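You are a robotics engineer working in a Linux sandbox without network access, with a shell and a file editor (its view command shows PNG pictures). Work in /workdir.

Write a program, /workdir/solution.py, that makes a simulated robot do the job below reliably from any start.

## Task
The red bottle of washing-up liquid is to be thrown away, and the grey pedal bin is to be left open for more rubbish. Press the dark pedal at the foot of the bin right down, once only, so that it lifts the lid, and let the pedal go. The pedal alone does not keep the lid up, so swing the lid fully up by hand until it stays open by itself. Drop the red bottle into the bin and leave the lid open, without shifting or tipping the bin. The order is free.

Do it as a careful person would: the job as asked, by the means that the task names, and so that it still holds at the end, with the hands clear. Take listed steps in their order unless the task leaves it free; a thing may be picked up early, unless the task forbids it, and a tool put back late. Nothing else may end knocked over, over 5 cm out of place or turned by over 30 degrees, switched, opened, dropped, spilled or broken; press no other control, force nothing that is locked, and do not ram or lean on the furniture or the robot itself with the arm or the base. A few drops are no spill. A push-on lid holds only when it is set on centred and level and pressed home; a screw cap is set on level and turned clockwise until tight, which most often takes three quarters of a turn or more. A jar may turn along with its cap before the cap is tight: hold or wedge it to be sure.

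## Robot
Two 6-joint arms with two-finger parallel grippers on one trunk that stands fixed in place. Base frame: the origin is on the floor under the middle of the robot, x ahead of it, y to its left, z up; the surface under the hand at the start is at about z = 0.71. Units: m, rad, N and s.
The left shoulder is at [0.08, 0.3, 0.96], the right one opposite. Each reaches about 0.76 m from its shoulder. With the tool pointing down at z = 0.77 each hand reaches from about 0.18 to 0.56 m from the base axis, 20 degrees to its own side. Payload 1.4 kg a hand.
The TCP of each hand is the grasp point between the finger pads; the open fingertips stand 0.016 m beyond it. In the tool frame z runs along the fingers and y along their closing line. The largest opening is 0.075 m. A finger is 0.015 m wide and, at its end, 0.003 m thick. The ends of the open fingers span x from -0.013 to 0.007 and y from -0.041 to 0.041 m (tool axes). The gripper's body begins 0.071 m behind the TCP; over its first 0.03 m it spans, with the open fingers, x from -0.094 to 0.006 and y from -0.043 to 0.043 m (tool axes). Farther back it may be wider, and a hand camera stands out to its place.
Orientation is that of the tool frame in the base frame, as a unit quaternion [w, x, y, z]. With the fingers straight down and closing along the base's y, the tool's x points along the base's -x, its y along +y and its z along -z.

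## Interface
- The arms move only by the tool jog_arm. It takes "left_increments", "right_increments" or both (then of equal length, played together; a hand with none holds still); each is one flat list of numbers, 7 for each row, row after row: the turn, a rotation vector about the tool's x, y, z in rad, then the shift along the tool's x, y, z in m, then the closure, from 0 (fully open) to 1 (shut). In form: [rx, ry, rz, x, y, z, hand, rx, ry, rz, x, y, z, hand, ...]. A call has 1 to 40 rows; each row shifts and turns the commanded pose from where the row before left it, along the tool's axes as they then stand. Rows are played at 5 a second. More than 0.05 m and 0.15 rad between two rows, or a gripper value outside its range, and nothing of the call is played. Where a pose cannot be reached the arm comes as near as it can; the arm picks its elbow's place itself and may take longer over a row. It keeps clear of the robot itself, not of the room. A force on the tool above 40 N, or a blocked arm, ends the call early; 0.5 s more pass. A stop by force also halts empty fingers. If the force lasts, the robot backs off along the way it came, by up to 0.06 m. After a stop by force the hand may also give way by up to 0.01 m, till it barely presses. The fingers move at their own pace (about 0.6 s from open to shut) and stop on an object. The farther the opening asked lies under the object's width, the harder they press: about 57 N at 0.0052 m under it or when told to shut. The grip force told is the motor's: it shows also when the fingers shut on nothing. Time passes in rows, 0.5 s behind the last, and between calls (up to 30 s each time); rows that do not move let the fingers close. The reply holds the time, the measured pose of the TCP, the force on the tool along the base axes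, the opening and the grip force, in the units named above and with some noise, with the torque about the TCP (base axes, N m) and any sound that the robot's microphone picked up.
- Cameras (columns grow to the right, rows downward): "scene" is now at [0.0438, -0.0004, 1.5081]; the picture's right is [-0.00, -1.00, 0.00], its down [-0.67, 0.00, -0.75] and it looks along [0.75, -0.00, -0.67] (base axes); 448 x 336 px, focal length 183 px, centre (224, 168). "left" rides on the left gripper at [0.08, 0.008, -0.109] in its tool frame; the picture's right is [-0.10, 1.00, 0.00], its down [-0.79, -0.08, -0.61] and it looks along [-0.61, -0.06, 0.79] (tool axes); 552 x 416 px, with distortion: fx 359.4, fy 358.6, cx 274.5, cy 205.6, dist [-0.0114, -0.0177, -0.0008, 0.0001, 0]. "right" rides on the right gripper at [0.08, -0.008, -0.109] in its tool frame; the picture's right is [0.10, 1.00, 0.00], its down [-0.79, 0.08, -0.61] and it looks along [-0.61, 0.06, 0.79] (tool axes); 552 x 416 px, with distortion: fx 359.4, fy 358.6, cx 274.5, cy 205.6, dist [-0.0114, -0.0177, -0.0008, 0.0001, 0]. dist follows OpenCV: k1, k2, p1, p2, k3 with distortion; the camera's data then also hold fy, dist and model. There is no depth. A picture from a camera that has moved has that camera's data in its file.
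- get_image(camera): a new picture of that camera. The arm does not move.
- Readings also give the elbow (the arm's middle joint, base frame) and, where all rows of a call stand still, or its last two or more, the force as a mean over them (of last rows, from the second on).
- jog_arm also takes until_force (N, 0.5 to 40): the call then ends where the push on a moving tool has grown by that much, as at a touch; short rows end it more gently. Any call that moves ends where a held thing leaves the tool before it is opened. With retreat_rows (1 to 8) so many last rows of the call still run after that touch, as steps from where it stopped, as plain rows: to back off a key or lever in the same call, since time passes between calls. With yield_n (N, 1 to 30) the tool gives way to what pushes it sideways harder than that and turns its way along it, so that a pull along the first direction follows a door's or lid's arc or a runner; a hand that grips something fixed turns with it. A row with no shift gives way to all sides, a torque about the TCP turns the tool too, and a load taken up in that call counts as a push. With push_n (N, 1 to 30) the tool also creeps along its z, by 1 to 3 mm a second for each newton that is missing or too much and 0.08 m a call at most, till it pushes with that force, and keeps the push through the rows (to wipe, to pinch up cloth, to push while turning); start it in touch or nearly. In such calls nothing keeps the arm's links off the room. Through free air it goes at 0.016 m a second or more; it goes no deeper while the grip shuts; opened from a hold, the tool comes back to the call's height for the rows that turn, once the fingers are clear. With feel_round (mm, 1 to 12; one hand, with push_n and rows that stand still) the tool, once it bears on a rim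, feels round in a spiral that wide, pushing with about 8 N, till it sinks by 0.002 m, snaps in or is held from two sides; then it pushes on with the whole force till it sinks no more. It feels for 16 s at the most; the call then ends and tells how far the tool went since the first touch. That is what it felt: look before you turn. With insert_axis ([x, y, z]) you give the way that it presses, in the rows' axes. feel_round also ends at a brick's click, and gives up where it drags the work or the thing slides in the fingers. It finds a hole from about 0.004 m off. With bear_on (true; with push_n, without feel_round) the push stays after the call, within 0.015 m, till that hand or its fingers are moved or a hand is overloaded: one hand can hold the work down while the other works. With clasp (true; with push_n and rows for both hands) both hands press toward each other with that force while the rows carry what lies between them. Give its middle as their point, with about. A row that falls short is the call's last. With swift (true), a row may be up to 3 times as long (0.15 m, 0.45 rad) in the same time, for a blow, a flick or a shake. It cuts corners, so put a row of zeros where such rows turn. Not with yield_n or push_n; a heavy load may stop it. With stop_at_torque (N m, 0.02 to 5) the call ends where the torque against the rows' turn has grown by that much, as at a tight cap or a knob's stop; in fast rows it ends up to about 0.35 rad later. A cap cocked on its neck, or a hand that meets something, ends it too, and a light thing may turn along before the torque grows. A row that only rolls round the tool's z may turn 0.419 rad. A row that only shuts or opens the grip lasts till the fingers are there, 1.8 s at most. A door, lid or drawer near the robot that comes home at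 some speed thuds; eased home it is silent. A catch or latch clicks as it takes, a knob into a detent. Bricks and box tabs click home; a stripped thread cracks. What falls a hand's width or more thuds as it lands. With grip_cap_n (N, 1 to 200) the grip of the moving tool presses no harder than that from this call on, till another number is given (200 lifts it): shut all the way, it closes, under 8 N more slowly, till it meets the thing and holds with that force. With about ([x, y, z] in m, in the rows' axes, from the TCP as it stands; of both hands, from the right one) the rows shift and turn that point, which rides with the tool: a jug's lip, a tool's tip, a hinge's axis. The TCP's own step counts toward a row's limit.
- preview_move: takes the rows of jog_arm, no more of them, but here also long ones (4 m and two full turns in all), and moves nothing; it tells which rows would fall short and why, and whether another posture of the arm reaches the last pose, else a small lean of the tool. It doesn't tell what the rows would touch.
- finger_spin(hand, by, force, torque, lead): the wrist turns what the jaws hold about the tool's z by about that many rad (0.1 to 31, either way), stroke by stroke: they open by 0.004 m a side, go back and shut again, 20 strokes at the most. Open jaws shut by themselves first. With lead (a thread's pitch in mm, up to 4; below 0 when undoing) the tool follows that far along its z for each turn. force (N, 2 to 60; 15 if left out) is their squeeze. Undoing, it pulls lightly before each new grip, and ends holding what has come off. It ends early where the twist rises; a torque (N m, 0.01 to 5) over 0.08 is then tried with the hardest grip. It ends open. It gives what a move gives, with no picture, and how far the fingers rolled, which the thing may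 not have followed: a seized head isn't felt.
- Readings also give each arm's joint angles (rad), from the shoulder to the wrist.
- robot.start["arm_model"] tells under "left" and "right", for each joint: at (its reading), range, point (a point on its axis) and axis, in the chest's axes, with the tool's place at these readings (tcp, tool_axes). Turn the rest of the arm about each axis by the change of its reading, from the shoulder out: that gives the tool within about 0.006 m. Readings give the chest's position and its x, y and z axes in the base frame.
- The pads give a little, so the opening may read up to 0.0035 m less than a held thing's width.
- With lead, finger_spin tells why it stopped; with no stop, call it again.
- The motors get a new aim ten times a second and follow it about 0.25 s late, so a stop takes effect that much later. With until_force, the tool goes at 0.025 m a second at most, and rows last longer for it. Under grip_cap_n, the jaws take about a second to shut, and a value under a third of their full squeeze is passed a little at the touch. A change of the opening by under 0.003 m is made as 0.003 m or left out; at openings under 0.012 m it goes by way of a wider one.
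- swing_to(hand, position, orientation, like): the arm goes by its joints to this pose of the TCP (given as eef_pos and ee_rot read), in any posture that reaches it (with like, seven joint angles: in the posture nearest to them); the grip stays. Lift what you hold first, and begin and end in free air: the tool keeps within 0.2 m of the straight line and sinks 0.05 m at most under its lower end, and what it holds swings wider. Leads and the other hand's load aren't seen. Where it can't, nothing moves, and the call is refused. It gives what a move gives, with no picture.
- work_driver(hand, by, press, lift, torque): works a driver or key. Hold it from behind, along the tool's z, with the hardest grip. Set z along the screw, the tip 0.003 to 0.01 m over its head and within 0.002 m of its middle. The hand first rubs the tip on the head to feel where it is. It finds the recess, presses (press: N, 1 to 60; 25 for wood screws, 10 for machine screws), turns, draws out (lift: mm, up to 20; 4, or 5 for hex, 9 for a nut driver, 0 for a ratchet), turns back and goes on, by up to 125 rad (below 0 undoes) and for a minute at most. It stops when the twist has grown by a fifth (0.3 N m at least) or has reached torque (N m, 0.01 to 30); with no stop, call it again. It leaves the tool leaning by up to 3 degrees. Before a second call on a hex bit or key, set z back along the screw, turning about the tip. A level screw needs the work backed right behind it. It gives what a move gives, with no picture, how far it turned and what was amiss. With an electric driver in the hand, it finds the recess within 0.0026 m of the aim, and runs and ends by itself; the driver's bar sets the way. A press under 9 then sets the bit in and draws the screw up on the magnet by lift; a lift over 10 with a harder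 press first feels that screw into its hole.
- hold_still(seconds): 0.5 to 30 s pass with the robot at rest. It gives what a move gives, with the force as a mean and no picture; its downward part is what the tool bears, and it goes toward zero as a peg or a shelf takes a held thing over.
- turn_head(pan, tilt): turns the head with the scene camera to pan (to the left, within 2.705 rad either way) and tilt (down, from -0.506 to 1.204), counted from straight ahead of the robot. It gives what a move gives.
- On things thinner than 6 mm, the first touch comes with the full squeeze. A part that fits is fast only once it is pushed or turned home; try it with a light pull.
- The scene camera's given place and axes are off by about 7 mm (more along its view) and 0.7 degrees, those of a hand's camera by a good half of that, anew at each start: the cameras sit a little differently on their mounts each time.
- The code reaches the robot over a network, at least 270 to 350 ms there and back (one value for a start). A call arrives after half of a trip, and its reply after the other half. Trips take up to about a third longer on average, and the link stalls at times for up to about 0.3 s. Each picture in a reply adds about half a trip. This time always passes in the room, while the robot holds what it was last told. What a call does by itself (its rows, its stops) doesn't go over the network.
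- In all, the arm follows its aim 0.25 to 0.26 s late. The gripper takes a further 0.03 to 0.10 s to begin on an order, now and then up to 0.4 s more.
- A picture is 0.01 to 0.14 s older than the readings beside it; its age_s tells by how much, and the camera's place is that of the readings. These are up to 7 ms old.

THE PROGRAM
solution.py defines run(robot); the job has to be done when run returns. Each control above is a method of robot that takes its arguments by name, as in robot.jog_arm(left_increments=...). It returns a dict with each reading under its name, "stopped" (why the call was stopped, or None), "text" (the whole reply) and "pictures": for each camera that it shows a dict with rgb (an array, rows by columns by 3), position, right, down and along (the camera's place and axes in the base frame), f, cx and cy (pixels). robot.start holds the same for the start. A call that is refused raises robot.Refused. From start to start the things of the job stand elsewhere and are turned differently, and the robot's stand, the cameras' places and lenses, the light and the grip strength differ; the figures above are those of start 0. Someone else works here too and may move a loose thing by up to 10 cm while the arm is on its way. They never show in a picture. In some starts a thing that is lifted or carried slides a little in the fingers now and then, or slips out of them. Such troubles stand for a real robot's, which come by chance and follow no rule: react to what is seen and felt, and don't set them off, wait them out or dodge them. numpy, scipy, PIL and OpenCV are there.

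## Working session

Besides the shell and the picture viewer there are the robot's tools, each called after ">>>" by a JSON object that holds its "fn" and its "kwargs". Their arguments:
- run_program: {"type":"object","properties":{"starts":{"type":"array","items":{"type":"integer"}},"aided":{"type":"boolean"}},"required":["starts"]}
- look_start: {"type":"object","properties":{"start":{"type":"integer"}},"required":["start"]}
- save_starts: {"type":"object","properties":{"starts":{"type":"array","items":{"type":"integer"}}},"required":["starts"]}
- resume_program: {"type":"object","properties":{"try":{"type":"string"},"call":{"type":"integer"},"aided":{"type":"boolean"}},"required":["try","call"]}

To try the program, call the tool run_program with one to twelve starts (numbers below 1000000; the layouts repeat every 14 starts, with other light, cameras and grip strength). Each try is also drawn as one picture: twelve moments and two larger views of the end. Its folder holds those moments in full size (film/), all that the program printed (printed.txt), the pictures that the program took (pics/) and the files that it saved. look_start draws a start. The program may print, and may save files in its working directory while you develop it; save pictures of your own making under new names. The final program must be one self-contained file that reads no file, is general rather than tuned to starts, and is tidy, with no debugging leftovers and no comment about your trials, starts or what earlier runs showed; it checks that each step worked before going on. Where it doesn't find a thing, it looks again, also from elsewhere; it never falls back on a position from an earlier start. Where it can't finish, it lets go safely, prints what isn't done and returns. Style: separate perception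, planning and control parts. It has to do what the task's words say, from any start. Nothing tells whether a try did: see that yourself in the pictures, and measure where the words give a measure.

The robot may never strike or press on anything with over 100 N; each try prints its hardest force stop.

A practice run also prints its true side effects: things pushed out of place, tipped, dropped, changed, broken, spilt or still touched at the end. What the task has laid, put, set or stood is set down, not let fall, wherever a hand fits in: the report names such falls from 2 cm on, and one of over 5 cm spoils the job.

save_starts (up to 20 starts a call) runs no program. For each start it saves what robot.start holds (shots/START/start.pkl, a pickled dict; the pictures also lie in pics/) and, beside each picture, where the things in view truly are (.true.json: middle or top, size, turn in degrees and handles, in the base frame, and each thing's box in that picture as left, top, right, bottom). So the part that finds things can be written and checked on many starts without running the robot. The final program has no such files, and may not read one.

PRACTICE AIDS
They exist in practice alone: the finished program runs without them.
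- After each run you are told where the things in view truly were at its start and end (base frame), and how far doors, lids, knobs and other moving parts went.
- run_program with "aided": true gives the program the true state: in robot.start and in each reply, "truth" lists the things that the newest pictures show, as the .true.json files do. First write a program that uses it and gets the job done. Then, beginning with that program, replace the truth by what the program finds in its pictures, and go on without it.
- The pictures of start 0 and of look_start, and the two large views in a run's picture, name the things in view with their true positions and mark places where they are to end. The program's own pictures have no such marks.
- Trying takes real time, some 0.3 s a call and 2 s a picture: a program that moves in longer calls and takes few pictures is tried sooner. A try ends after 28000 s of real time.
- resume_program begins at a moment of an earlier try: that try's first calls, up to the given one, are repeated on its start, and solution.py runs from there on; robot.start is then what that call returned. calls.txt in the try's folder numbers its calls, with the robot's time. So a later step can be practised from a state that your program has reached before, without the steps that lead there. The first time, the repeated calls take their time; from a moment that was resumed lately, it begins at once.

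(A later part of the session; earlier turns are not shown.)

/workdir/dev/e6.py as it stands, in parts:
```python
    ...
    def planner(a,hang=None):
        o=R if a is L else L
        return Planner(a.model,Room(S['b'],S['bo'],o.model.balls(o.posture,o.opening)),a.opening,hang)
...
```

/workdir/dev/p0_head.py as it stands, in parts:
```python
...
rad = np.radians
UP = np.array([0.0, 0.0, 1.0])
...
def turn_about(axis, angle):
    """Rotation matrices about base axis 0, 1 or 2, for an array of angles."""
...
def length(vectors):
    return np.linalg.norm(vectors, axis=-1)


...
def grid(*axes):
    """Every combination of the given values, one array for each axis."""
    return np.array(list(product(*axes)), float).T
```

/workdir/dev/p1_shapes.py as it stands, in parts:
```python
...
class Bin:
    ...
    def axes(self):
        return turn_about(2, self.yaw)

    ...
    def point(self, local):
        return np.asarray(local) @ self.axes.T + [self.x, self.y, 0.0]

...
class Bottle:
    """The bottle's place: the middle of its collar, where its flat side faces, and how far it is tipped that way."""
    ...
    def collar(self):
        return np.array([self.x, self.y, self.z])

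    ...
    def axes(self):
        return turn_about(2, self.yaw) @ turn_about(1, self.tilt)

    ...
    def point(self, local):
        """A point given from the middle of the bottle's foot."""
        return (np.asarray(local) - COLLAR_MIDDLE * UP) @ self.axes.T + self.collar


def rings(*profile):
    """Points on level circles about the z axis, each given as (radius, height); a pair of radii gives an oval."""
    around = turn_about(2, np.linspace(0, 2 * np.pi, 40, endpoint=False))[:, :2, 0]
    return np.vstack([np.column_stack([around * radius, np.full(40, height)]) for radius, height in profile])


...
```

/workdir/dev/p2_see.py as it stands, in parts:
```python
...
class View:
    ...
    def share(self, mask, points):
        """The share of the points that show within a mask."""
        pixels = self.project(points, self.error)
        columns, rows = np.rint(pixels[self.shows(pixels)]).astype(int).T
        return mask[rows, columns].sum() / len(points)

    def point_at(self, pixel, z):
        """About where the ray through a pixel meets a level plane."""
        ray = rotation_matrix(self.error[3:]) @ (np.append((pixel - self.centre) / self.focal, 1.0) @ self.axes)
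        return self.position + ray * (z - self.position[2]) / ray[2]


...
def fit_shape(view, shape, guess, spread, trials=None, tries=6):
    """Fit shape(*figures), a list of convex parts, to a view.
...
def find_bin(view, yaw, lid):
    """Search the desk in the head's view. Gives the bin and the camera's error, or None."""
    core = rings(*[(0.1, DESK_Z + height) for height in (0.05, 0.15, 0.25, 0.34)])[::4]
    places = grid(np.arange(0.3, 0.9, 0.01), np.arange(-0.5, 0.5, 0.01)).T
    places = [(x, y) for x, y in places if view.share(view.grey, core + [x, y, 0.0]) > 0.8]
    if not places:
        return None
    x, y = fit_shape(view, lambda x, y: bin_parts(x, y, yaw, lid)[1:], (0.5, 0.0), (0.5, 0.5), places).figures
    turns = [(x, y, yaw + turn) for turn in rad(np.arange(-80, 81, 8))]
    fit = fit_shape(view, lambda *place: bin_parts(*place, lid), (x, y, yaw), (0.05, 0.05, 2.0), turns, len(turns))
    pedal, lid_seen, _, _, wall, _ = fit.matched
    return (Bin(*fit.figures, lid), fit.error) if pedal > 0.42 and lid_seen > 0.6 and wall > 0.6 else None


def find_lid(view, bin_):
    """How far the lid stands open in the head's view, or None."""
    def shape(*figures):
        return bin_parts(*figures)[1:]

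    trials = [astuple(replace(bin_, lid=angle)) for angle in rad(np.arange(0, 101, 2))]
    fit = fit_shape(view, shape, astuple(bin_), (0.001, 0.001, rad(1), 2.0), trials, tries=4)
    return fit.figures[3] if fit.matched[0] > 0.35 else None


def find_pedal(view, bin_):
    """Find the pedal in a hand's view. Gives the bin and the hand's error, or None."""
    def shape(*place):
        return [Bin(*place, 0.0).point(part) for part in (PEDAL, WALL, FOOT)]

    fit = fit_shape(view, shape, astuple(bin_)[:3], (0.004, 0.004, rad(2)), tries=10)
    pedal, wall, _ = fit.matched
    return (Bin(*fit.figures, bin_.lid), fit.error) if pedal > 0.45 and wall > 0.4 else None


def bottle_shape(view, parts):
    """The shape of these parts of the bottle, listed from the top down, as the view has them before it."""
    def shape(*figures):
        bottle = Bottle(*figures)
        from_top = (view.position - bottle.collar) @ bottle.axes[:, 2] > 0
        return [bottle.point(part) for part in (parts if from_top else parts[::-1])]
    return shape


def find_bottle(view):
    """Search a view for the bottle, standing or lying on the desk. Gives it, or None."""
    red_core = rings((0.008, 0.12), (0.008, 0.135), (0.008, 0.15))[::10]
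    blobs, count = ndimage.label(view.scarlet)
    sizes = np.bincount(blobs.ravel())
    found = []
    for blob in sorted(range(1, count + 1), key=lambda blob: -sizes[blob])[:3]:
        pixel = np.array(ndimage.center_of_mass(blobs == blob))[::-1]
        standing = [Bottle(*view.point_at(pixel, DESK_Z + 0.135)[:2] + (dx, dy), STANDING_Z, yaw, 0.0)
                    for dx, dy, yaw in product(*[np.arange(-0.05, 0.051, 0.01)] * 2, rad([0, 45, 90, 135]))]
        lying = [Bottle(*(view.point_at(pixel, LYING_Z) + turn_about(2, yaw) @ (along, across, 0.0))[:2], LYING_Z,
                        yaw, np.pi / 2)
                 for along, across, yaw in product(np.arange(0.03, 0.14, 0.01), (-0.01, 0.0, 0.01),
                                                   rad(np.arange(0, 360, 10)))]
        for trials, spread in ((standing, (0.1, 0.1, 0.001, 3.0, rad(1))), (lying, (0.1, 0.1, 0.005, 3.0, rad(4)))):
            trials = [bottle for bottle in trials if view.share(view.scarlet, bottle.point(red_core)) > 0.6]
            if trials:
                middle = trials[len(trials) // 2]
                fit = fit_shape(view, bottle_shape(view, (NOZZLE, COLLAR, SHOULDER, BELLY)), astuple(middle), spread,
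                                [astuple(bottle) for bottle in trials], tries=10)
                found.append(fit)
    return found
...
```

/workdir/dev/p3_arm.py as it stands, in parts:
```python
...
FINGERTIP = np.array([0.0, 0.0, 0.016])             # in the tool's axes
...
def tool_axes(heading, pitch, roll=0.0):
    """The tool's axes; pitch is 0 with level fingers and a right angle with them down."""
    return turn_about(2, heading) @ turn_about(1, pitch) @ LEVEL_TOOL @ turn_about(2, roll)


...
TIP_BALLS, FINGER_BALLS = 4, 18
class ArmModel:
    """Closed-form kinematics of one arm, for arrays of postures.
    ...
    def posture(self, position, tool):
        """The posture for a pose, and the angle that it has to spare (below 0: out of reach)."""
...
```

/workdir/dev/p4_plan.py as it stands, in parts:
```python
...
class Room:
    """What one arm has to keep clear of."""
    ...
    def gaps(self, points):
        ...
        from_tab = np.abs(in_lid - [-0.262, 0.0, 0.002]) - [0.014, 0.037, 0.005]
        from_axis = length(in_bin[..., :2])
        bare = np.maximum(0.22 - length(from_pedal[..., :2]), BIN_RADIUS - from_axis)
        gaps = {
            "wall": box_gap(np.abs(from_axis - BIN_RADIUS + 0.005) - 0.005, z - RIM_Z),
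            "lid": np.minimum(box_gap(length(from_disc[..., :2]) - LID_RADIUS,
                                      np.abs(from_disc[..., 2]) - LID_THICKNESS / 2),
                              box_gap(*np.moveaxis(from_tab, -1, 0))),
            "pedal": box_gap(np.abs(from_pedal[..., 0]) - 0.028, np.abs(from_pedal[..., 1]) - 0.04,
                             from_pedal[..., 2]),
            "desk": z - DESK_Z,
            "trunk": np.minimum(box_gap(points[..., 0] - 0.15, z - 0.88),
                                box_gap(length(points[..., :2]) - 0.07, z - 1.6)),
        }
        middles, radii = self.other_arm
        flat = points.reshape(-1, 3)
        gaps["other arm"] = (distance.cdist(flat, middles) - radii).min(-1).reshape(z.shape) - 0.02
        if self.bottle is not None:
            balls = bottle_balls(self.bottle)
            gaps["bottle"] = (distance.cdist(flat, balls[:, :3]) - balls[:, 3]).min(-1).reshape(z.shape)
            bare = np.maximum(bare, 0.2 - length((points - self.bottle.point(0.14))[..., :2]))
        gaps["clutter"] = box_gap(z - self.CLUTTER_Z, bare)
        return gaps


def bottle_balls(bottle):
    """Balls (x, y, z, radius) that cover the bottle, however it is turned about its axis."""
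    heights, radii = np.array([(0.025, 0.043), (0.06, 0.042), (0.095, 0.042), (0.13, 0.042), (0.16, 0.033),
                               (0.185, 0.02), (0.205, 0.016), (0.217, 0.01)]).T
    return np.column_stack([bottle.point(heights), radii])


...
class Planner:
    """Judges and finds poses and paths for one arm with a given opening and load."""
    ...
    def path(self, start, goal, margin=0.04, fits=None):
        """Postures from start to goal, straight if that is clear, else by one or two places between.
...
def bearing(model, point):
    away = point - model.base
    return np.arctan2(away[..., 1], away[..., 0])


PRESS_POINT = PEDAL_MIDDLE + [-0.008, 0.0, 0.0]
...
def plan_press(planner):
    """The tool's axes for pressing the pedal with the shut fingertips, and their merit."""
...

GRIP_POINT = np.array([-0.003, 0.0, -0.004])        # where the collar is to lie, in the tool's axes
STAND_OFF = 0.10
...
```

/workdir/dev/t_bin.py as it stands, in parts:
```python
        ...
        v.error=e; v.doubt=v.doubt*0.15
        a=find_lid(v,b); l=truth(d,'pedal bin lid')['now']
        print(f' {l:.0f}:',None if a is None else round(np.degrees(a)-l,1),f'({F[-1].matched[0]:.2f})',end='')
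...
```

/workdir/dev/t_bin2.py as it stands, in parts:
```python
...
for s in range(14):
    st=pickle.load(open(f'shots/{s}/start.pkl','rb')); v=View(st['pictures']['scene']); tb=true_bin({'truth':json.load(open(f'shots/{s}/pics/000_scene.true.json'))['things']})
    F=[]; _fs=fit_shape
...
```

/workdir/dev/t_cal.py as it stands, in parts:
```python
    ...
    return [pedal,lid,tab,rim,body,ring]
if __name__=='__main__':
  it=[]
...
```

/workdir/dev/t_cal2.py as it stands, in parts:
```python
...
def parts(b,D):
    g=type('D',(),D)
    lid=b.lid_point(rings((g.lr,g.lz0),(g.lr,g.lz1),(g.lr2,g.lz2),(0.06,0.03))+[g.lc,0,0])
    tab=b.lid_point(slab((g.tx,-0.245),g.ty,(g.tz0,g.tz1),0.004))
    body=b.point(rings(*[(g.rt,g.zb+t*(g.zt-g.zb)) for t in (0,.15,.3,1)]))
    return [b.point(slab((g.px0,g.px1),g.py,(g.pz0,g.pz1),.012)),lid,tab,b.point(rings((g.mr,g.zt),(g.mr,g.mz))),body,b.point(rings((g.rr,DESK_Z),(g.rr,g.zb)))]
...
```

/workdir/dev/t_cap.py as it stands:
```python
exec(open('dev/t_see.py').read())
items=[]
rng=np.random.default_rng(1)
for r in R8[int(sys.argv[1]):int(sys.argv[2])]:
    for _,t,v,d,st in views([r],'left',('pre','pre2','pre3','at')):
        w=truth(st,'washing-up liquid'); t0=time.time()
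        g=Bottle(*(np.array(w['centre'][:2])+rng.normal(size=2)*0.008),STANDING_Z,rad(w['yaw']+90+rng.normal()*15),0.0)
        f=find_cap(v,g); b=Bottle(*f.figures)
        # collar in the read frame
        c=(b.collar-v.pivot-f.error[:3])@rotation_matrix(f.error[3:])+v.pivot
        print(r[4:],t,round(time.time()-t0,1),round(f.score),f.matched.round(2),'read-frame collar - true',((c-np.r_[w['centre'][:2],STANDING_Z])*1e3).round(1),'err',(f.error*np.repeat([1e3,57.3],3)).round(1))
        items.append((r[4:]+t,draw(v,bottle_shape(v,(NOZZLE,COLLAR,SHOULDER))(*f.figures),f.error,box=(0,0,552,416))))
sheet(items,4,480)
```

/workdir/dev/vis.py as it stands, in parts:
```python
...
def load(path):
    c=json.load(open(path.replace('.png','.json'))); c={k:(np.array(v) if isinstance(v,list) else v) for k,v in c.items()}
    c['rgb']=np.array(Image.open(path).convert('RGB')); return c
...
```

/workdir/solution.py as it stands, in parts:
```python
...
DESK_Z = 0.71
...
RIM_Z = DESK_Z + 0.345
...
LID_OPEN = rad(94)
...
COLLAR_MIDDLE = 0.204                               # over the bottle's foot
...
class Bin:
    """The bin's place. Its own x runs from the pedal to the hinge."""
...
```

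View /workdir/pics/a.png

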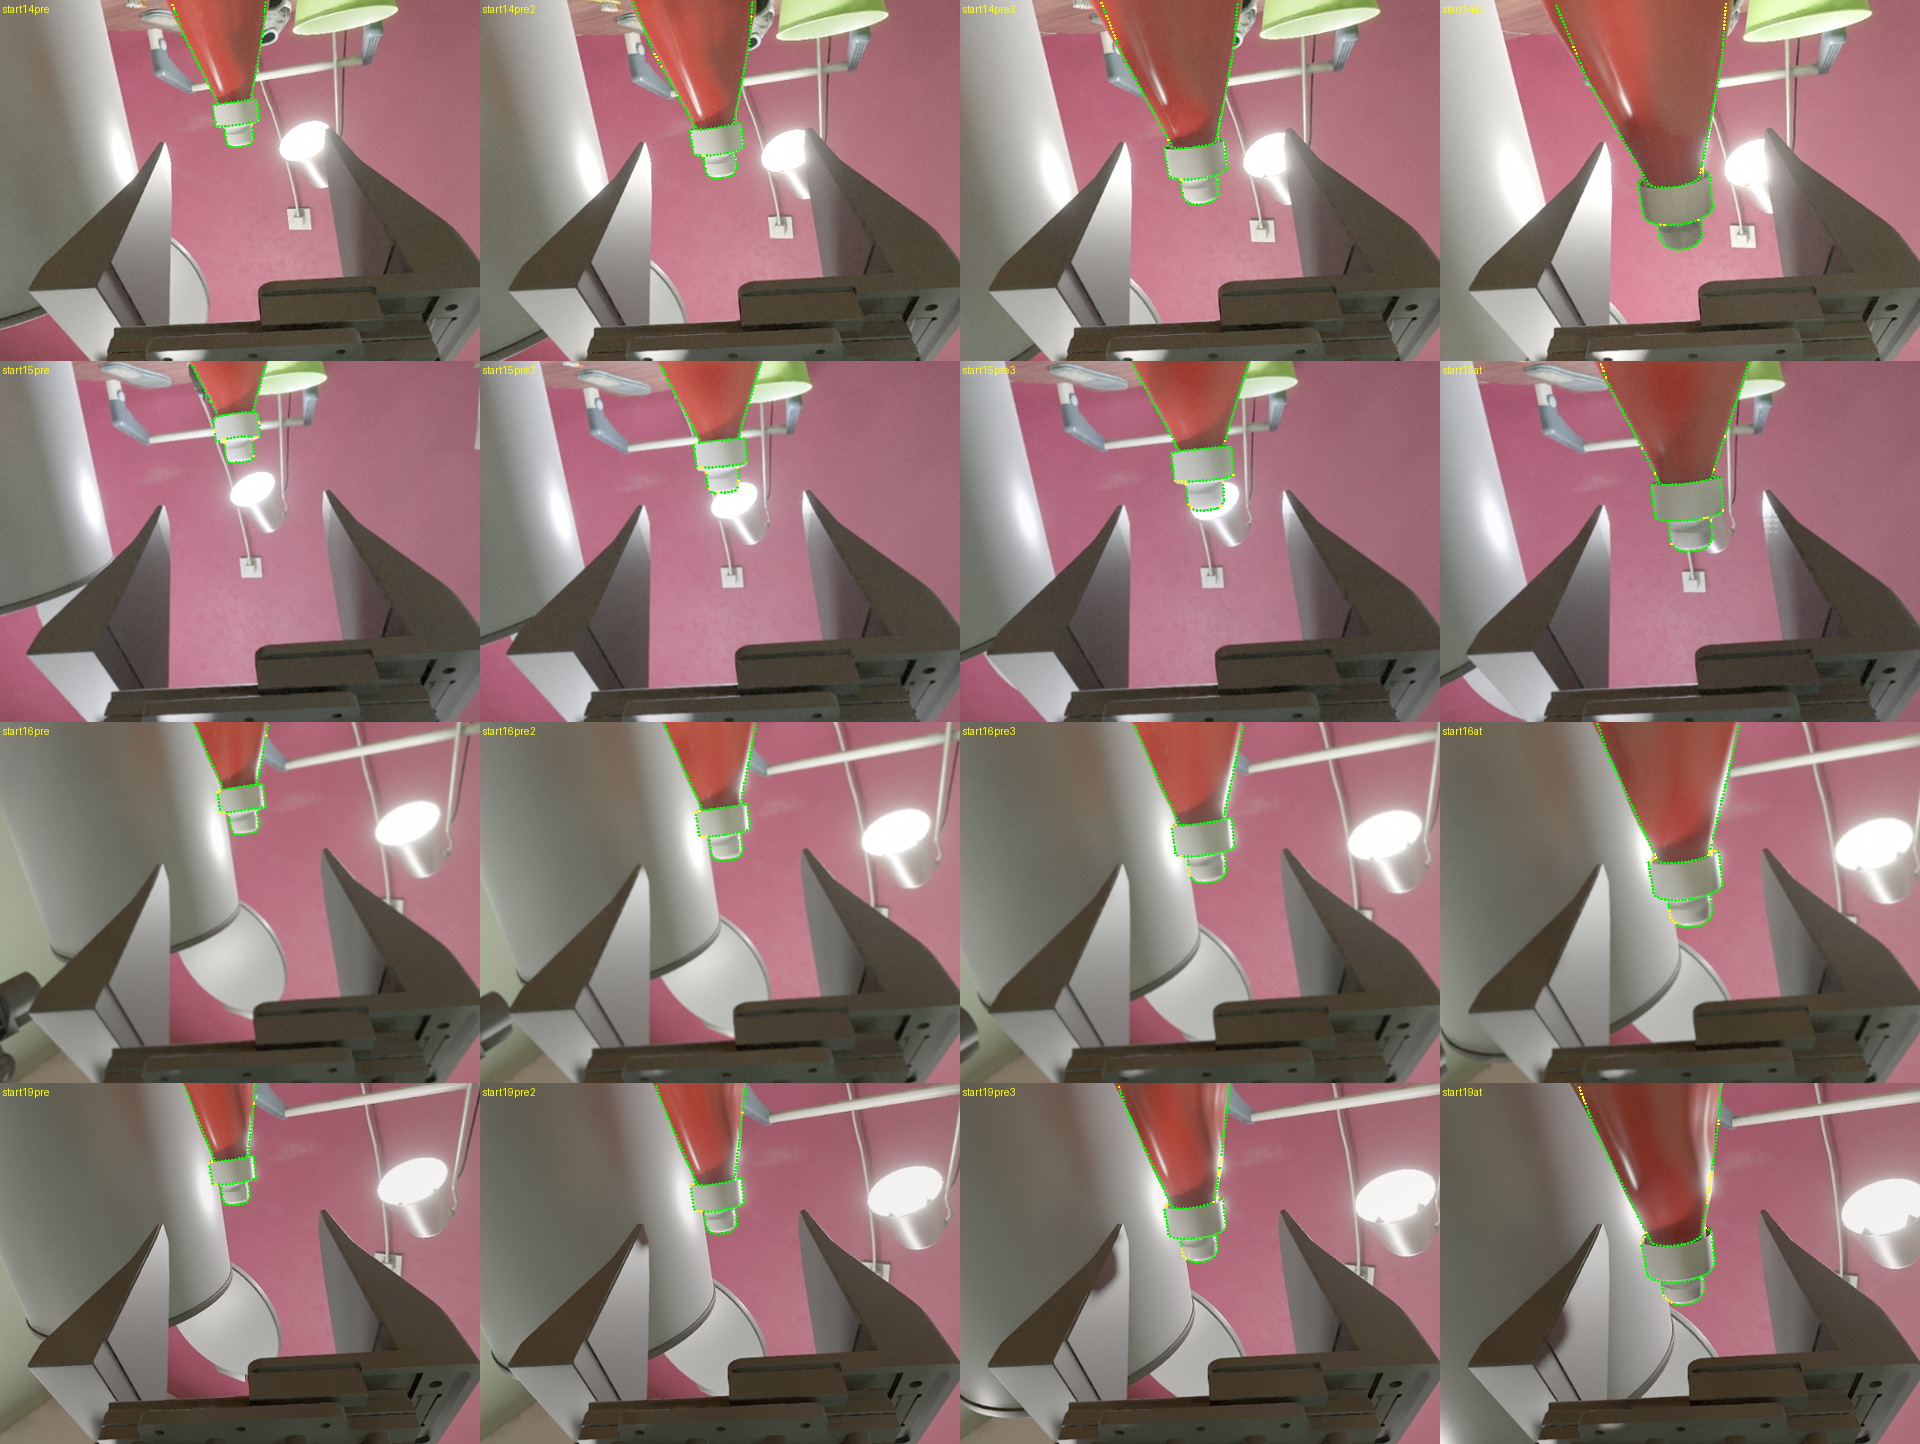

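```bash
cd /workdir; python3 dev/t_cap.py 4 13 | cut -c1-95; cat runs/008_start23/detail.txt | cut -c1-170 | tail -42
```

```text
start20 pre 0.9 52 [0.83 0.76 0.9 ] read-frame collar - true [  3.8   0.8 -19. ] err [-2.5  1.8
start20 pre2 1.0 59 [0.84 0.74 0.88] read-frame collar - true [  5.9   2.2 -16.8] err [-7.6  2.
start20 pre3 1.2 72 [0.83 0.69 0.9 ] read-frame collar - true [  9.2   2.6 -14.7] err [-6.2  1.
start20 at 1.2 95 [0.81 0.75 0.9 ] read-frame collar - true [  9.9   3.7 -12.7] err [-4.  -0.5 
start21 pre 1.0 69 [0.75 0.82 0.89] read-frame collar - true [-2.9 -6.4 25.1] err [ 1.1  1.2 -6
start21 pre2 1.0 81 [0.76 0.77 0.89] read-frame collar - true [-1.2 -6.6 24. ] err [ 4.4  1.3 -
start21 pre3 1.2 89 [0.7  0.78 0.9 ] read-frame collar - true [ 0.8 -7.9 23.8] err [-0.1  1.4 -
start21 at 1.3 104 [0.66 0.84 0.89] read-frame collar - true [-0.7 -6.6 22.5] err [ -0.    4.8 
start22 pre 1.0 37 [0.85 0.73 0.85] read-frame collar - true [  7.9  -5.9 -32.8] err [-14.2   0
start22 pre2 1.1 53 [0.82 0.81 0.9 ] read-frame collar - true [ 15.4  -8.  -30.4] err [-11.1   
start22 pre3 1.1 69 [0.86 0.83 0.89] read-frame collar - true [ 17.8  -9.2 -28. ] err [-3.9  0.
start22 at 1.2 82 [0.82 0.8  0.89] read-frame collar - true [ 22.3  -9.8 -24.8] err [-5.   4.4 
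start23 pre 1.1 62 [0.73 0.73 0.74] read-frame collar - true [-0.9 -1.7 15.3] err [ 0.9 -2.3 -6
start23 pre2 1.1 72 [0.72 0.86 0.67] read-frame collar - true [ 5.2 -3.8 14.3] err [ 1.2 -0.9 -
start23 pre3 1.2 85 [0.7  0.8  0.84] read-frame collar - true [ 6.4 -3.6 12.8] err [-1.6 -0.5 -
start23 at 1.3 104 [0.73 0.79 0.86] read-frame collar - true [ 8.2 -5.5 12.5] err [ -2.6   2.5 
start24 pre 1.0 66 [0.74 0.82 0.86] read-frame collar - true [ 0.1 -5.1 14.8] err [ 2.1  2.4 -8
start24 pre2 1.1 73 [0.7  0.75 0.85] read-frame collar - true [ 0.6 -6.3 13.1] err [-2.2  3.4 -
start24 pre3 1.1 83 [0.7  0.73 0.9 ] read-frame collar - true [ 1.6 -7.5 12.3] err [ 3.2  0.2 -
start24 at 1.3 97 [0.65 0.74 0.9 ] read-frame collar - true [ 1.7 -8.5 11.8] err [-0.2 -0.  -9.
start25 pre 1.0 54 [0.74 0.84 0.84] read-frame collar - true [ 4.2 -3.  -9.6] err [-3.1  1.7 -0
start25 pre2 1.1 68 [0.77 0.86 0.89] read-frame collar - true [ 7.4 -3.3 -8.2] err [-7.4  2.3  
start25 pre3 1.2 80 [0.75 0.85 0.9 ] read-frame collar - true [10.5 -1.8 -6.6] err [-4.   2.8  
start25 at 1.3 96 [0.79 0.8  0.89] read-frame collar - true [13.1 -0.9 -4.1] err [-4.3  3.4  5.
start26 pre 1.0 48 [0.87 0.76 0.61] read-frame collar - true [ 10.2  -1.4 -19.5] err [-9.2  2.7
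start26 pre2 1.1 61 [0.85 0.8  0.72] read-frame collar - true [ 16.   -2.8 -17.3] err [-5.5  1.
start26 pre3 1.2 72 [0.85 0.83 0.75] read-frame collar - true [ 16.5  -3.9 -15. ] err [-8.3  1.
start26 at 1.3 95 [0.86 0.81 0.86] read-frame collar - true [ 18.3  -3.6 -12.8] err [-7.5 -1.2 
start27 pre 1.0 58 [0.81 0.81 0.88] read-frame collar - true [  1.1  -0.9 -11.2] err [ 1.2 -0. 
start27 pre2 1.1 65 [0.84 0.74 0.73] read-frame collar - true [  1.7  -0.7 -11.6] err [-4.  -0.
start27 pre3 1.1 83 [0.84 0.86 0.79] read-frame collar - true [  5.4  -2.7 -10.3] err [-1.6  0.
start27 at 1.3 95 [0.79 0.79 0.83] read-frame collar - true [ 7.3 -3.2 -8.9] err [-4.7  2.   5.
start3 pre 1.0 59 [0.92 0.62 0.84] read-frame collar - true [-5.1 -1.  -6.5] err [ 0.3  0.7 -2.
start3 pre2 1.1 70 [0.92 0.65 0.91] read-frame collar - true [-1.7 -1.2 -5.6] err [ 0.7 -1.  -1
start3 pre3 1.1 86 [0.89 0.6  0.9 ] read-frame collar - true [ 1.5 -1.8 -3.8] err [-1.5  1.8  1
start3 at 1.3 109 [0.86 0.78 0.86] read-frame collar - true [ 3.3 -2.4 -2.3] err [-1.1 -0.6 -5.
press 0.0 2.3 l 18.1 385,-96,783 miss 0,1,-2 F 1,-2,1 w 0  | -0.0 -0.0 ('550,-100', -90.0, 0) ('436,210,822', 0) 
press 0.0 1.2 l 19.3 386,-95,782 miss -1,1,-3 F -1,-1,1 w 0  | -0.0 -0.0 ('550,-100', -90.0, 0) ('436,210,822', 0) 
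press 1.5 3.0 l 20.9 384,-94,779 miss 1,0,-1 F -3,3,5 w 0  | 0.0 -0.0 ('550,-100', -90.0, 0) ('436,210,822', 0) 
press 1.5 0.1 l 22.2 384,-94,779 miss 1,0,-4 F -1,1,5 w 0  | 0.0 -0.0 ('550,-100', -90.0, 0) ('436,210,822', 0) 
press 3.0 0.4 l 23.6 384,-94,778 miss 1,0,-4 F -3,3,7 w 0  | 0.0 -0.0 ('550,-100', -90.0, 0) ('436,210,822', 0) 
press 4.5 0.4 l 25.0 384,-94,778 miss 2,0,-4 F -1,0,7 w 0  | 0.0 -0.0 ('550,-100', -90.0, 0) ('436,210,822', 0) 
press 6.0 1.0 l 26.4 383,-94,777 miss 2,0,-3 F -2,0,10 w 0  | 0.0 -0.0 ('550,-100', -90.0, 0) ('436,210,822', 0) 
press 7.5 0.4 l 28.2 382,-94,777 miss 3,0,-4 F -1,-1,11 w 0  | 0.0 0.0 ('550,-100', -90.0, 0) ('436,210,822', 0) 
press 9.0 0.5 l 29.6 382,-95,776 miss 3,1,-4 F -2,0,12 w 0  | 0.0 0.0 ('550,-100', -90.0, 0) ('436,210,822', 0) 
press 10.5 0.9 l 31.1 382,-94,775 miss 3,0,-3 F -2,1,14 w 0  | 0.1 0.9 ('550,-100', -90.0, 0) ('436,210,822', 0) 
press 12.0 2.5 l 32.5 381,-94,773 miss 4,0,-2 F -2,1,14 w 0  | 0.5 5.4 ('550,-100', -90.0, 0) ('436,210,822', 0) 
press 12.0 2.2 l 33.8 381,-94,771 miss 4,0,-2 F -3,0,15 w 0  | 1.0 10.7 ('550,-100', -90.0, 0) ('436,210,822', 0) 
press 12.0 2.4 l 35.1 381,-94,768 miss 4,0,-2 F -2,0,15 w 0  | 1.6 16.7 ('550,-100', -90.0, 0) ('436,210,822', 0) 
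press 12.0 2.9 l 36.3 381,-94,765 miss 4,0,-1 F -1,0,15 w 0  | 2.3 23.7 ('550,-100', -90.0, 0) ('436,210,822', 0) 
press 12.0 4.8 l 37.5 381,-94,760 miss 4,0,1 F -2,0,14 w 0  | 3.3 35.1 ('550,-100', -90.0, 0) ('436,210,822', 0) 
press 12.0 7.0 l 38.8 381,-94,754 miss 4,0,3 F 0,0,12 w 0  | 5.0 52.4 ('550,-100', -90.0, 0) ('436,210,822', 0) click
press 12.0 6.9 l 40.0 381,-94,747 miss 4,0,3 F -1,0,13 w 0  | 6.5 68.2 ('550,-100', -90.0, 0) ('436,210,822', 0) 
press 12.0 0.3 l 41.3 381,-94,746 miss 4,0,-4 F -4,3,17 w 0  | 6.5 68.2 ('550,-100', -90.0, 0) ('436,210,822', 0) 
press 13.5 0.4 l 42.8 380,-94,746 miss 5,0,-4 F -3,1,17 w 0  | 6.5 68.2 ('550,-100', -90.0, 0) ('436,210,822', 0) 
press 15.0 1.2 l 44.3 380,-94,745 miss 5,0,-3 F -4,4,20 w 0  | 6.5 68.2 ('550,-100', -90.0, 0) ('436,210,822', 0) 
push84.0 r 55.9 631,-101,1269 miss 5,0,-4 F -6,-2,-4 w 0  | 6.5 85.6 ('550,-100', -90.0, 0) ('436,210,822', 0) 
push91.8 r 66.2 658,-102,1271 miss 6,1,-5 F -8,-2,-5 w 0  | 6.5 94.0 ('550,-100', -90.0, 0) ('436,210,822', 0) 
release l 85.5 381,-91,772 miss 4,-3,10 F -1,1,-4 w 0  | 2.0 94.0 ('550,-100', -90.0, 0) ('436,210,822', 0) 
release l 87.1 383,-92,812 miss 2,-2,9 F -1,0,-3 w 0  | 2.0 94.0 ('550,-100', -90.0, 0) ('436,210,822', 0) 
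pre l 98.9 350,231,952 miss 0,0,0 F 2,1,1 w 75  | 2.0 94.0 ('550,-100', -90.0, 0) ('436,210,822', 0) 
pre2 l 100.9 382,222,937 miss 3,0,3 F -3,1,0 w 75  | 2.0 94.0 ('550,-100', -90.0, 0) ('436,210,822', 0) 
pre3 l 103.1 412,215,928 miss 0,1,0 F -6,1,0 w 75  | 2.0 94.0 ('550,-100', -90.0, 0) ('436,210,822', 0) 
at l 105.1 438,210,915 miss 0,0,0 F -5,2,1 w 75  | 2.0 94.0 ('550,-100', -90.0, 0) ('436,210,822', 0) 
at l 105.1 438,210,915 miss 0,0,0 F -5,2,1 w 75  | 2.0 94.0 ('550,-100', -90.0, 0) ('436,210,822', 0) 
shut l 107.1 439,209,916 miss -1,0,-1 F -3,1,1 w 29  | 2.0 94.0 ('550,-100', -90.0, 0) ('436,212,823', 1) 
load l 110.0 444,209,922 miss -6,0,-8 F -1,1,-5 w 29  | 2.0 94.0 ('550,-100', -90.0, 0) ('442,212,827', 1) 
lift -6.0 l 111.6 446,209,945 miss -7,1,-6 F 1,1,-9 w 29  | 2.0 94.0 ('550,-100', -90.0, 0) ('444,211,849', 2) 
lift -5.3 l 113.5 444,211,966 miss -5,-1,-1 F 1,0,-9 w 29  | 2.0 94.0 ('550,-100', -90.0, 0) ('440,212,869', 1) 
lift -5.2 l 115.2 444,210,990 miss -5,-1,0 F 1,0,-8 w 29  | 2.0 94.0 ('550,-100', -90.0, 0) ('440,212,894', 1) 
beside l 121.5 447,200,1293 miss -7,0,6 F 0,0,-10 w 29  | 2.0 94.0 ('550,-100', -90.0, 0) ('482,193,1195', 23) 
beside l 122.7 440,201,1300 miss 0,0,-1 F 1,-1,-4 w 29  | 2.0 94.0 ('550,-100', -90.0, 0) ('476,194,1203', 24) 
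over l 129.1 531,-80,1312 miss 4,-7,-14 F -5,5,-11 w 29  | 2.0 94.0 ('550,-100', -90.0, 0) ('562,-99,1213', 23) 
over l 130.6 534,-87,1301 miss 0,-1,-2 F -9,8,-15 w 29  | 2.0 94.0 ('550,-100', -90.0, 0) ('563,-103,1201', 21) 
in l 136.1 524,-81,1121 miss -5,6,-2 F 6,-4,-3 w 29  | 2.0 94.0 ('550,-100', -90.0, 0) ('520,-70,1016', 4) 
in l 137.4 519,-77,1114 miss 0,2,4 F 5,-4,-4 w 29  | 2.0 94.0 ('550,-100', -90.0, 0) ('513,-65,1009', 5) 
dropped l 141.6 522,-78,1170 miss 0,0,0 F 2,-2,0 w 75  | -0.0 94.0 ('550,-100', -90.0, 0) ('552,-101,759', 90) 
end l 148.3 275,329,982 miss -5,1,-2 F 0,-2,0 w 75  | -0.0 94.0 ('550,-100', -90.0, 0) None 
```

```bash
cd /workdir; cp -r dev dev_backup1; python3 - <<'E'
import re
p='dev/p2_see.py'; s=open(p).read()
a=s.index('def find_pedal'); 
s=s[:a]+'''def find_pedal(view, bin_):
    """Find the pedal in a hand's view. Gives the hand's error, or None."""
    def shape(*place):
        return [Bin(*place, 0.0).point(part) for part in (PEDAL, WALL, FOOT)]

    fit = fit_shape(view, shape, astuple(bin_)[:3], (0.001, 0.001, rad(1)), tries=10)
    note('pedal', fit)
    pedal, wall, _ = fit.matched
    return fit.error if pedal > 0.45 and wall > 0.4 else None


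def fit_bottle(view, parts, guess, spread, trials=None):
    """Fit these parts of the bottle, listed from the top down. The fit's shares are in that order, too."""
    way = 1 if (view.position - guess.collar) @ guess.axes[:, 2] > 0 else -1

    def shape(*figures):
        return [Bottle(*figures).point(part) for part in parts[::way]]

    fit = fit_shape(view, shape, astuple(guess), spread, trials and list(map(astuple, trials)), tries=10)
    return replace(fit, matched=fit.matched[::way])


def find_bottle(view):
    """Search a view for the bottle, standing or lying on the desk. Gives it, or None."""
    red_core = rings((0.008, 0.12), (0.008, 0.135), (0.008, 0.15))[::10]
    blobs, count = ndimage.label(view.scarlet)
    sizes = np.bincount(blobs.ravel())
    fits = []
    for blob in sorted(range(1, count + 1), key=lambda blob: -sizes[blob])[:3]:
        pixel = np.array(ndimage.center_of_mass(blobs == blob))[::-1]
        standing = [Bottle(*view.point_at(pixel, DESK_Z + 0.135)[:2] + (dx, dy), STANDING_Z, yaw, 0.0)
                    for dx, dy, yaw in product(*[np.arange(-0.05, 0.051, 0.01)] * 2, rad([0, 45, 90, 135]))]
        lying = [Bottle(*(view.point_at(pixel, LYING_Z) + turn_about(2, yaw) @ (along, across, 0.0))[:2], LYING_Z,
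                        yaw, np.pi / 2)
                 for along, across, yaw in product(np.arange(0.03, 0.14, 0.01), (-0.01, 0.0, 0.01),
                                                   rad(np.arange(0, 360, 10)))]
        for trials, spread in ((standing, (0.1, 0.1, 0.001, 3.0, rad(1))), (lying, (0.1, 0.1, 0.005, 3.0, rad(4)))):
            trials = [bottle for bottle in trials if view.share(view.scarlet, bottle.point(red_core)) > 0.6]
            if trials:
                fits.append(fit_bottle(view, (NOZZLE, COLLAR, SHOULDER, BELLY), trials[len(trials) // 2], spread, trials))
    best = max(fits, key=lambda fit: fit.score, default=None)
    note('bottle', best)
    return Bottle(*best.figures) if best and best.score > 15 and best.matched[1:3].min() > 0.45 else None


def find_cap(view, bottle):
    """Find the bottle's cap in a hand's near view. Gives the bottle and the hand's error, or None."""
    spread = (0.01, 0.01, 0.001, rad(20), rad(1)) if bottle.upright else (0.01, 0.01, 0.004, rad(4), rad(3))
    fit = fit_bottle(view, (NOZZLE, COLLAR, SHOULDER), bottle, spread)
    note('cap', fit)
    return (Bottle(*fit.figures), fit.error) if fit.matched.min() > 0.45 and fit.matched.mean() > 0.62 else None


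'''
s=s.replace("    pedal, lid_seen, _, _, wall, _ = fit.matched","    note('bin', fit)\n    pedal, lid_seen, _, _, wall, _ = fit.matched")
s=s.replace("    return fit.figures[3] if","    note('lid', fit)\n    return fit.figures[3] if")
open(p,'w').write(s)

p='dev/p4_plan.py'; s=open(p).read()
s=s.replace("np.abs(from_pedal[..., 1]) - 0.04,","np.abs(from_pedal[..., 1]) - 0.046,")
s=s.replace("self.bottle.point(0.14)","self.bottle.point(0.14 * UP)")
s=s.replace("bottle.point(heights), radii","bottle.point(heights[:, None] * UP), radii")
a=s.index('GRIP_POINT =')
s=s[:a]+'''NECK = 0.196 * UP                                   # where the bottle is gripped, from its foot
GRIP_POINT = np.array([-0.003, 0.0, -0.004])        # where that is to lie, in the tool's axes
STAND_OFF = 0.10
LIFT = 0.075


def grip_place(bottle, tools):
    return bottle.point(NECK) - tools @ GRIP_POINT


def plan_grip(planner):
    """The tool's axes for taking the bottle by its neck, with the closing line level, and their merit."""
    bottle = planner.room.bottle
    swing, pitch = grid(rad(np.arange(-60, 61, 5)), rad(np.arange(0, 61, 5)))
    tools = tool_axes(bearing(planner.model, bottle.collar) + swing, pitch)
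    touching = {"bottle": slice(0, FINGER_BALLS)}
    merit = np.min([planner.merit(grip_place(bottle, tools) + offset, tools, touching)
                    for offset in (-STAND_OFF * tools[..., 2], 0.0, LIFT * UP)], 0)
    best = np.argmax(np.minimum(merit, 0.035) - 0.01 * np.abs(pitch - rad(10)) - 0.015 * np.abs(swing))
    return tools[best], merit[best]


def hanging_balls(*leans):
    """Balls that cover the held bottle, with its foot swung ahead by any of these angles."""
    return np.vstack([bottle_balls(Bottle(0.0, 0.0, 0.0, 0.0, -lean))[:6] for lean in leans])


# To reach over the bin the hand points up. The bottle leans along with it, until it swivels in the fingers.
CARRIED = hanging_balls(0.0, rad(22))
NOD = rad(12)                                       # the hand takes so much of that back on its way into the bin
LOWERED = hanging_balls(rad(-5), rad(10))


def plan_drop(planner, source):
    """Three poses that bring the held bottle from its source into the bin: beside, over and in it. Or None."""
    model = planner.model
    middle = planner.room.bin.point([0.0, 0.0, RIM_Z + COLLAR_MIDDLE])
    heading = bearing(model, middle)
    ahead = turn_about(2, heading)[:, 0]

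    short, rise, pitch = grid(np.arange(0.03, 0.061, 0.005), (0.035, 0.045, 0.055), rad(np.arange(-25, 11, 2.5)))
    places, tools = middle - short[:, None] * ahead + rise[:, None] * UP, tool_axes(heading, pitch)
    spare = model.posture(places, tools)[1]
    best = np.argmax(np.minimum(spare, 0.3) - 4 * short + 4 * rise + 0.1 * pitch)
    over, middle, pitch = (places[best], tools[best]), middle + rise[best] * UP, pitch[best]
    if spare[best] < 0.05:
        return None

    away, round_ = grid(np.arange(0.22, 0.33, 0.02), rad(np.arange(-180, 180, 5)))
    places = middle + away[:, None] * turn_about(2, round_)[..., 0]
    tools = tool_axes(bearing(model, places), pitch)
    merit = np.min([replace(planner, hanging=CARRIED).merit(places - drop * UP, tools) for drop in (0.0, 0.1)], 0)
    best = np.argmax(np.minimum(merit, 0.045) - 0.1 * length((places - source)[:, :2]))
    beside = places[best], tools[best]
    if merit[best] < 0.02:
        return None

    short, sink = grid((0.01, 0.02, 0.03), np.arange(0.08, 0.22, 0.01))
    places, tools = middle - short[:, None] * ahead - sink[:, None] * UP, tool_axes(heading, pitch + NOD + 0 * sink)
    merit = replace(planner, hanging=LOWERED).merit(places, tools)
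    best = np.argmax(np.minimum(merit, 0.03) + 0.05 * sink - 0.03 * short)
    return (beside, over, (places[best], tools[best])) if merit[best] > 0.015 else None


'''
open(p,'w').write(s)
E
cat > dev/t_plan.py <<'E'
import sys,pickle,json,time; sys.path.insert(0,'dev')
exec(''.join(open(f'dev/{f}.py').read() for f in('p0_head','p1_shapes','p3_arm','p4_plan')))
from lib0 import quat_to_mat
np.set_printoptions(precision=3,suppress=True,linewidth=200)
def hpr(R):
    h=np.arctan2(R[1,2],R[0,2]); p=-np.arcsin(R[2,2]); L=tool_axes(h,p).T@R
    return np.degrees([h,p,np.arctan2(L[1,0],L[0,0])]).round()
def layout(s):
    st=pickle.load(open(f'shots/{s}/start.pkl','rb')); T={t['name']:t for t in json.load(open(f'shots/{s}/pics/000_scene.true.json'))['things']}
    b=Bin(*T['pedal bin']['centre'][:2],rad(T['pedal bin']['yaw']+90),0.0); w=T['washing-up liquid']
    return st,b,Bottle(*w['centre'][:2],STANDING_Z,rad(w['yaw']+90),0.0)
if __name__=='__main__':
  for s in range(14):
    st,b,bo=layout(s)
    M={k:ArmModel(st,k) for k in('left','right')}
    far=(np.array([[0,0,5.]]),np.array([0.]))
    P=Planner(M['left'],Room(b,bo,far),0.0); R,m=plan_press(P)
    lk=[round(float(P.merit((b.point(PRESS_POINT)-R@FINGERTIP-k*R[:,2])[None],R[None])[0]),3) for k in (0.07,0.09,0.12)]
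    P=Planner(M['left'],Room(replace(b,lid=LID_OPEN),bo,far),0.075); G,g=plan_grip(P)
    D=plan_drop(Planner(M['left'],Room(replace(b,lid=LID_OPEN),None,far),0.03),bo.collar)
    print(s,bo.collar[:2],'press',hpr(R),round(m,3),lk,'grip',hpr(G),round(g,3),'drop',*[f'{p}{hpr(T)[1]}' for p,T in D],round(float(M['left'].posture(*D[1])[1]),2))
E
python3 dev/t_plan.py
```

```text
0 [0.522 0.168] press [-40.  55.  45.] 0.029 [0.047, 0.058, 0.07] grip [-16.  20.  -0.] 0.035 drop [0.527 0.159 1.312]-7.0 [ 0.527 -0.081  1.312]-7.0 [ 0.542 -0.094  1.192]5.0 0.39
1 [0.461 0.228] press [-40.  55.  45.] 0.029 [0.047, 0.058, 0.07] grip [-10.  25.   0.] 0.034 drop [0.467 0.209 1.312]-7.0 [ 0.527 -0.081  1.312]-7.0 [ 0.542 -0.094  1.192]5.0 0.4
2 [0.436 0.067] press [-38.  55.  45.] 0.029 [0.047, 0.05, 0.047] grip [-32.  20.  -0.] 0.035 drop [0.433 0.101 1.312]-7.0 [ 0.479 -0.129  1.312]-7.0 [ 0.493 -0.143  1.192]5.0 0.42
3 [0.754 0.206] press [-34.  45.  60.] 0.031 [0.023, 0.034, 0.055] grip [-8. 20.  0.] 0.035 drop [0.684 0.203 1.312]-18.0 [ 0.577 -0.088  1.312]-18.0 [ 0.593 -0.1    1.222]-5.0 0.34
4 [0.466 0.152] press [-40.  55.  45.] 0.029 [0.047, 0.058, 0.07] grip [-20.  20.  -0.] 0.035 drop [0.461 0.144 1.312]-7.0 [ 0.527 -0.081  1.312]-7.0 [ 0.542 -0.094  1.192]5.0 0.39
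5 [0.516 0.098] press [-40.  55.  45.] 0.029 [0.047, 0.058, 0.07] grip [-34.  20.   0.] 0.034 drop [0.508 0.136 1.312]-7.0 [ 0.527 -0.081  1.312]-7.0 [ 0.542 -0.094  1.192]5.0 0.39
6 [0.7  0.02] press [-40.  50. -60.] 0.03 [0.041, 0.052, 0.073] grip [-24.  15.  -0.] 0.032 drop [0.658 0.036 1.312]-25.0 [ 0.56  -0.141  1.312]-25.0 [ 0.578 -0.157  1.232]-13.0 0.31
7 [0.513 0.164] press [-40.  55.  45.] 0.029 [0.047, 0.058, 0.07] grip [-17.  20.  -0.] 0.035 drop [0.505 0.156 1.312]-7.0 [ 0.527 -0.081  1.312]-7.0 [ 0.542 -0.094  1.192]5.0 0.39
8 [0.526 0.187] press [-40.  55.  45.] 0.029 [0.047, 0.058, 0.07] grip [-14.  20.  -0.] 0.035 drop [0.526 0.179 1.312]-7.0 [ 0.527 -0.081  1.312]-7.0 [ 0.542 -0.094  1.192]5.0 0.39
9 [0.436 0.21 ] press [-40.  55.  45.] 0.029 [0.047, 0.058, 0.07] grip [-13.  25.  -0.] 0.034 drop [0.441 0.201 1.312]-7.0 [ 0.527 -0.081  1.312]-7.0 [ 0.542 -0.094  1.192]5.0 0.39
10 [0.466 0.211] press [-40.  55.  45.] 0.029 [0.047, 0.058, 0.07] grip [-12.  25.   0.] 0.034 drop [0.467 0.209 1.312]-7.0 [ 0.527 -0.081  1.312]-7.0 [ 0.542 -0.094  1.192]5.0 0.4
11 [0.512 0.191] press [-49.  50.  45.] 0.029 [0.028, 0.039, 0.061] grip [-14.  20.   0.] 0.035 drop [0.516 0.184 1.312]-5.0 [ 0.517 -0.076  1.312]-5.0 [ 0.525 -0.082  1.182]7.0 0.38
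12 [0.51  0.231] press [-40.  55.  45.] 0.029 [0.047, 0.058, 0.07] grip [-9. 20. -0.] 0.035 drop [0.522 0.219 1.312]-7.0 [ 0.527 -0.081  1.312]-7.0 [ 0.542 -0.094  1.192]5.0 0.39
13 [0.432 0.245] press [-40.  55.  45.] 0.029 [0.047, 0.058, 0.07] grip [-13.  25.   0.] 0.034 drop [0.441 0.201 1.312]-7.0 [ 0.527 -0.081  1.312]-7.0 [ 0.542 -0.094  1.192]5.0 0.39
```

```bash
cd /workdir; for r in runs/008_start* runs/007_start3; do echo $r $(grep -E '^(over|in) l' $r/detail.txt | sed -n '2p;4p' | awk '{print $1,$4,$(NF-1),$NF}') $(grep '^dropped' $r/detail.txt | cut -d'|' -f2); done; cat runs/008_start20/printed.txt; tail -5 runs/008_start20/calls.txt | cut -c1-200
```

```text
runs/008_start14 over 533,-88,1298 ('550,-90,1192', 11) in 520,-77,1119 ('510,-58,1018', 9) -0.0 94.0 ('550,-100', -90.0, 0) ('497,-48,847', 1)
runs/008_start15 over 534,-88,1299 ('539,-106,1197', 8) in 519,-78,1115 ('497,-71,1012', 12) -0.0 94.0 ('550,-100', -90.0, 0) ('481,-57,847', 1)
runs/008_start16 over 486,-135,1302 ('497,-151,1207', 13) in 473,-123,1115 ('460,-116,1017', 7) -0.0 94.0 ('500,-150', -90.0, 0) ('451,-98,847', 0)
runs/008_start19 over 534,-87,1300 ('551,-103,1205', 17) in 520,-77,1116 ('511,-72,1019', 3) -0.0 94.0 ('550,-100', -90.0, 0) ('506,-68,846', 0)
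runs/008_start20 over 568,-147,1300 ('579,-172,1210', 20) in 579,-157,1213 ('566,-160,1118', 2) -0.0 94.0 ('601,-177', -135.0, 0) ('600,-181,759', 90)
runs/008_start21 over 535,-87,1298 ('548,-92,1193', 13) in 520,-76,1120 ('508,-61,1020', 7) -0.0 94.0 ('550,-100', -90.0, 0) ('495,-52,847', 0)
runs/008_start22 over 535,-89,1297 ('541,-109,1206', 13) in 520,-76,1114 ('503,-74,1018', 8) -0.0 94.0 ('550,-100', -90.0, 0) ('495,-61,847', 1)
runs/008_start23 over 534,-87,1301 ('563,-103,1201', 21) in 519,-77,1114 ('513,-65,1009', 5) -0.0 94.0 ('550,-100', -90.0, 0) ('552,-101,759', 90)
runs/008_start24 over 534,-86,1303 ('552,-95,1202', 15) in 519,-77,1115 ('511,-63,1014', 6) -0.0 94.0 ('550,-100', -90.0, 0) ('507,-41,847', 0)
runs/008_start25 over 524,-82,1302 ('547,-109,1209', 23) in 511,-72,1121 ('508,-78,1020', 3) -0.0 94.0 ('540,-95', -99.0, 0) ('541,-97,759', 90)
runs/008_start26 over 534,-87,1302 ('551,-115,1212', 20) in 520,-77,1121 ('511,-84,1022', 0) -0.0 94.0 ('550,-100', -90.0, 0) ('504,-79,848', 3)
runs/008_start27 over 534,-86,1300 ('546,-93,1201', 8) in 518,-75,1117 ('507,-64,1018', 9) -0.0 94.0 ('550,-100', -90.0, 0) ('497,-47,847', 1)
runs/007_start3
83 161.3 s hold_still
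84 161.7 s get_image
85 162.3 s get_image
86 169.1 s jog_arm
87 169.5 s get_imagegrep: runs/007_start3/detail.txt: No such file or directory
grep: runs/007_start3/detail.txt: No such file or directory
```

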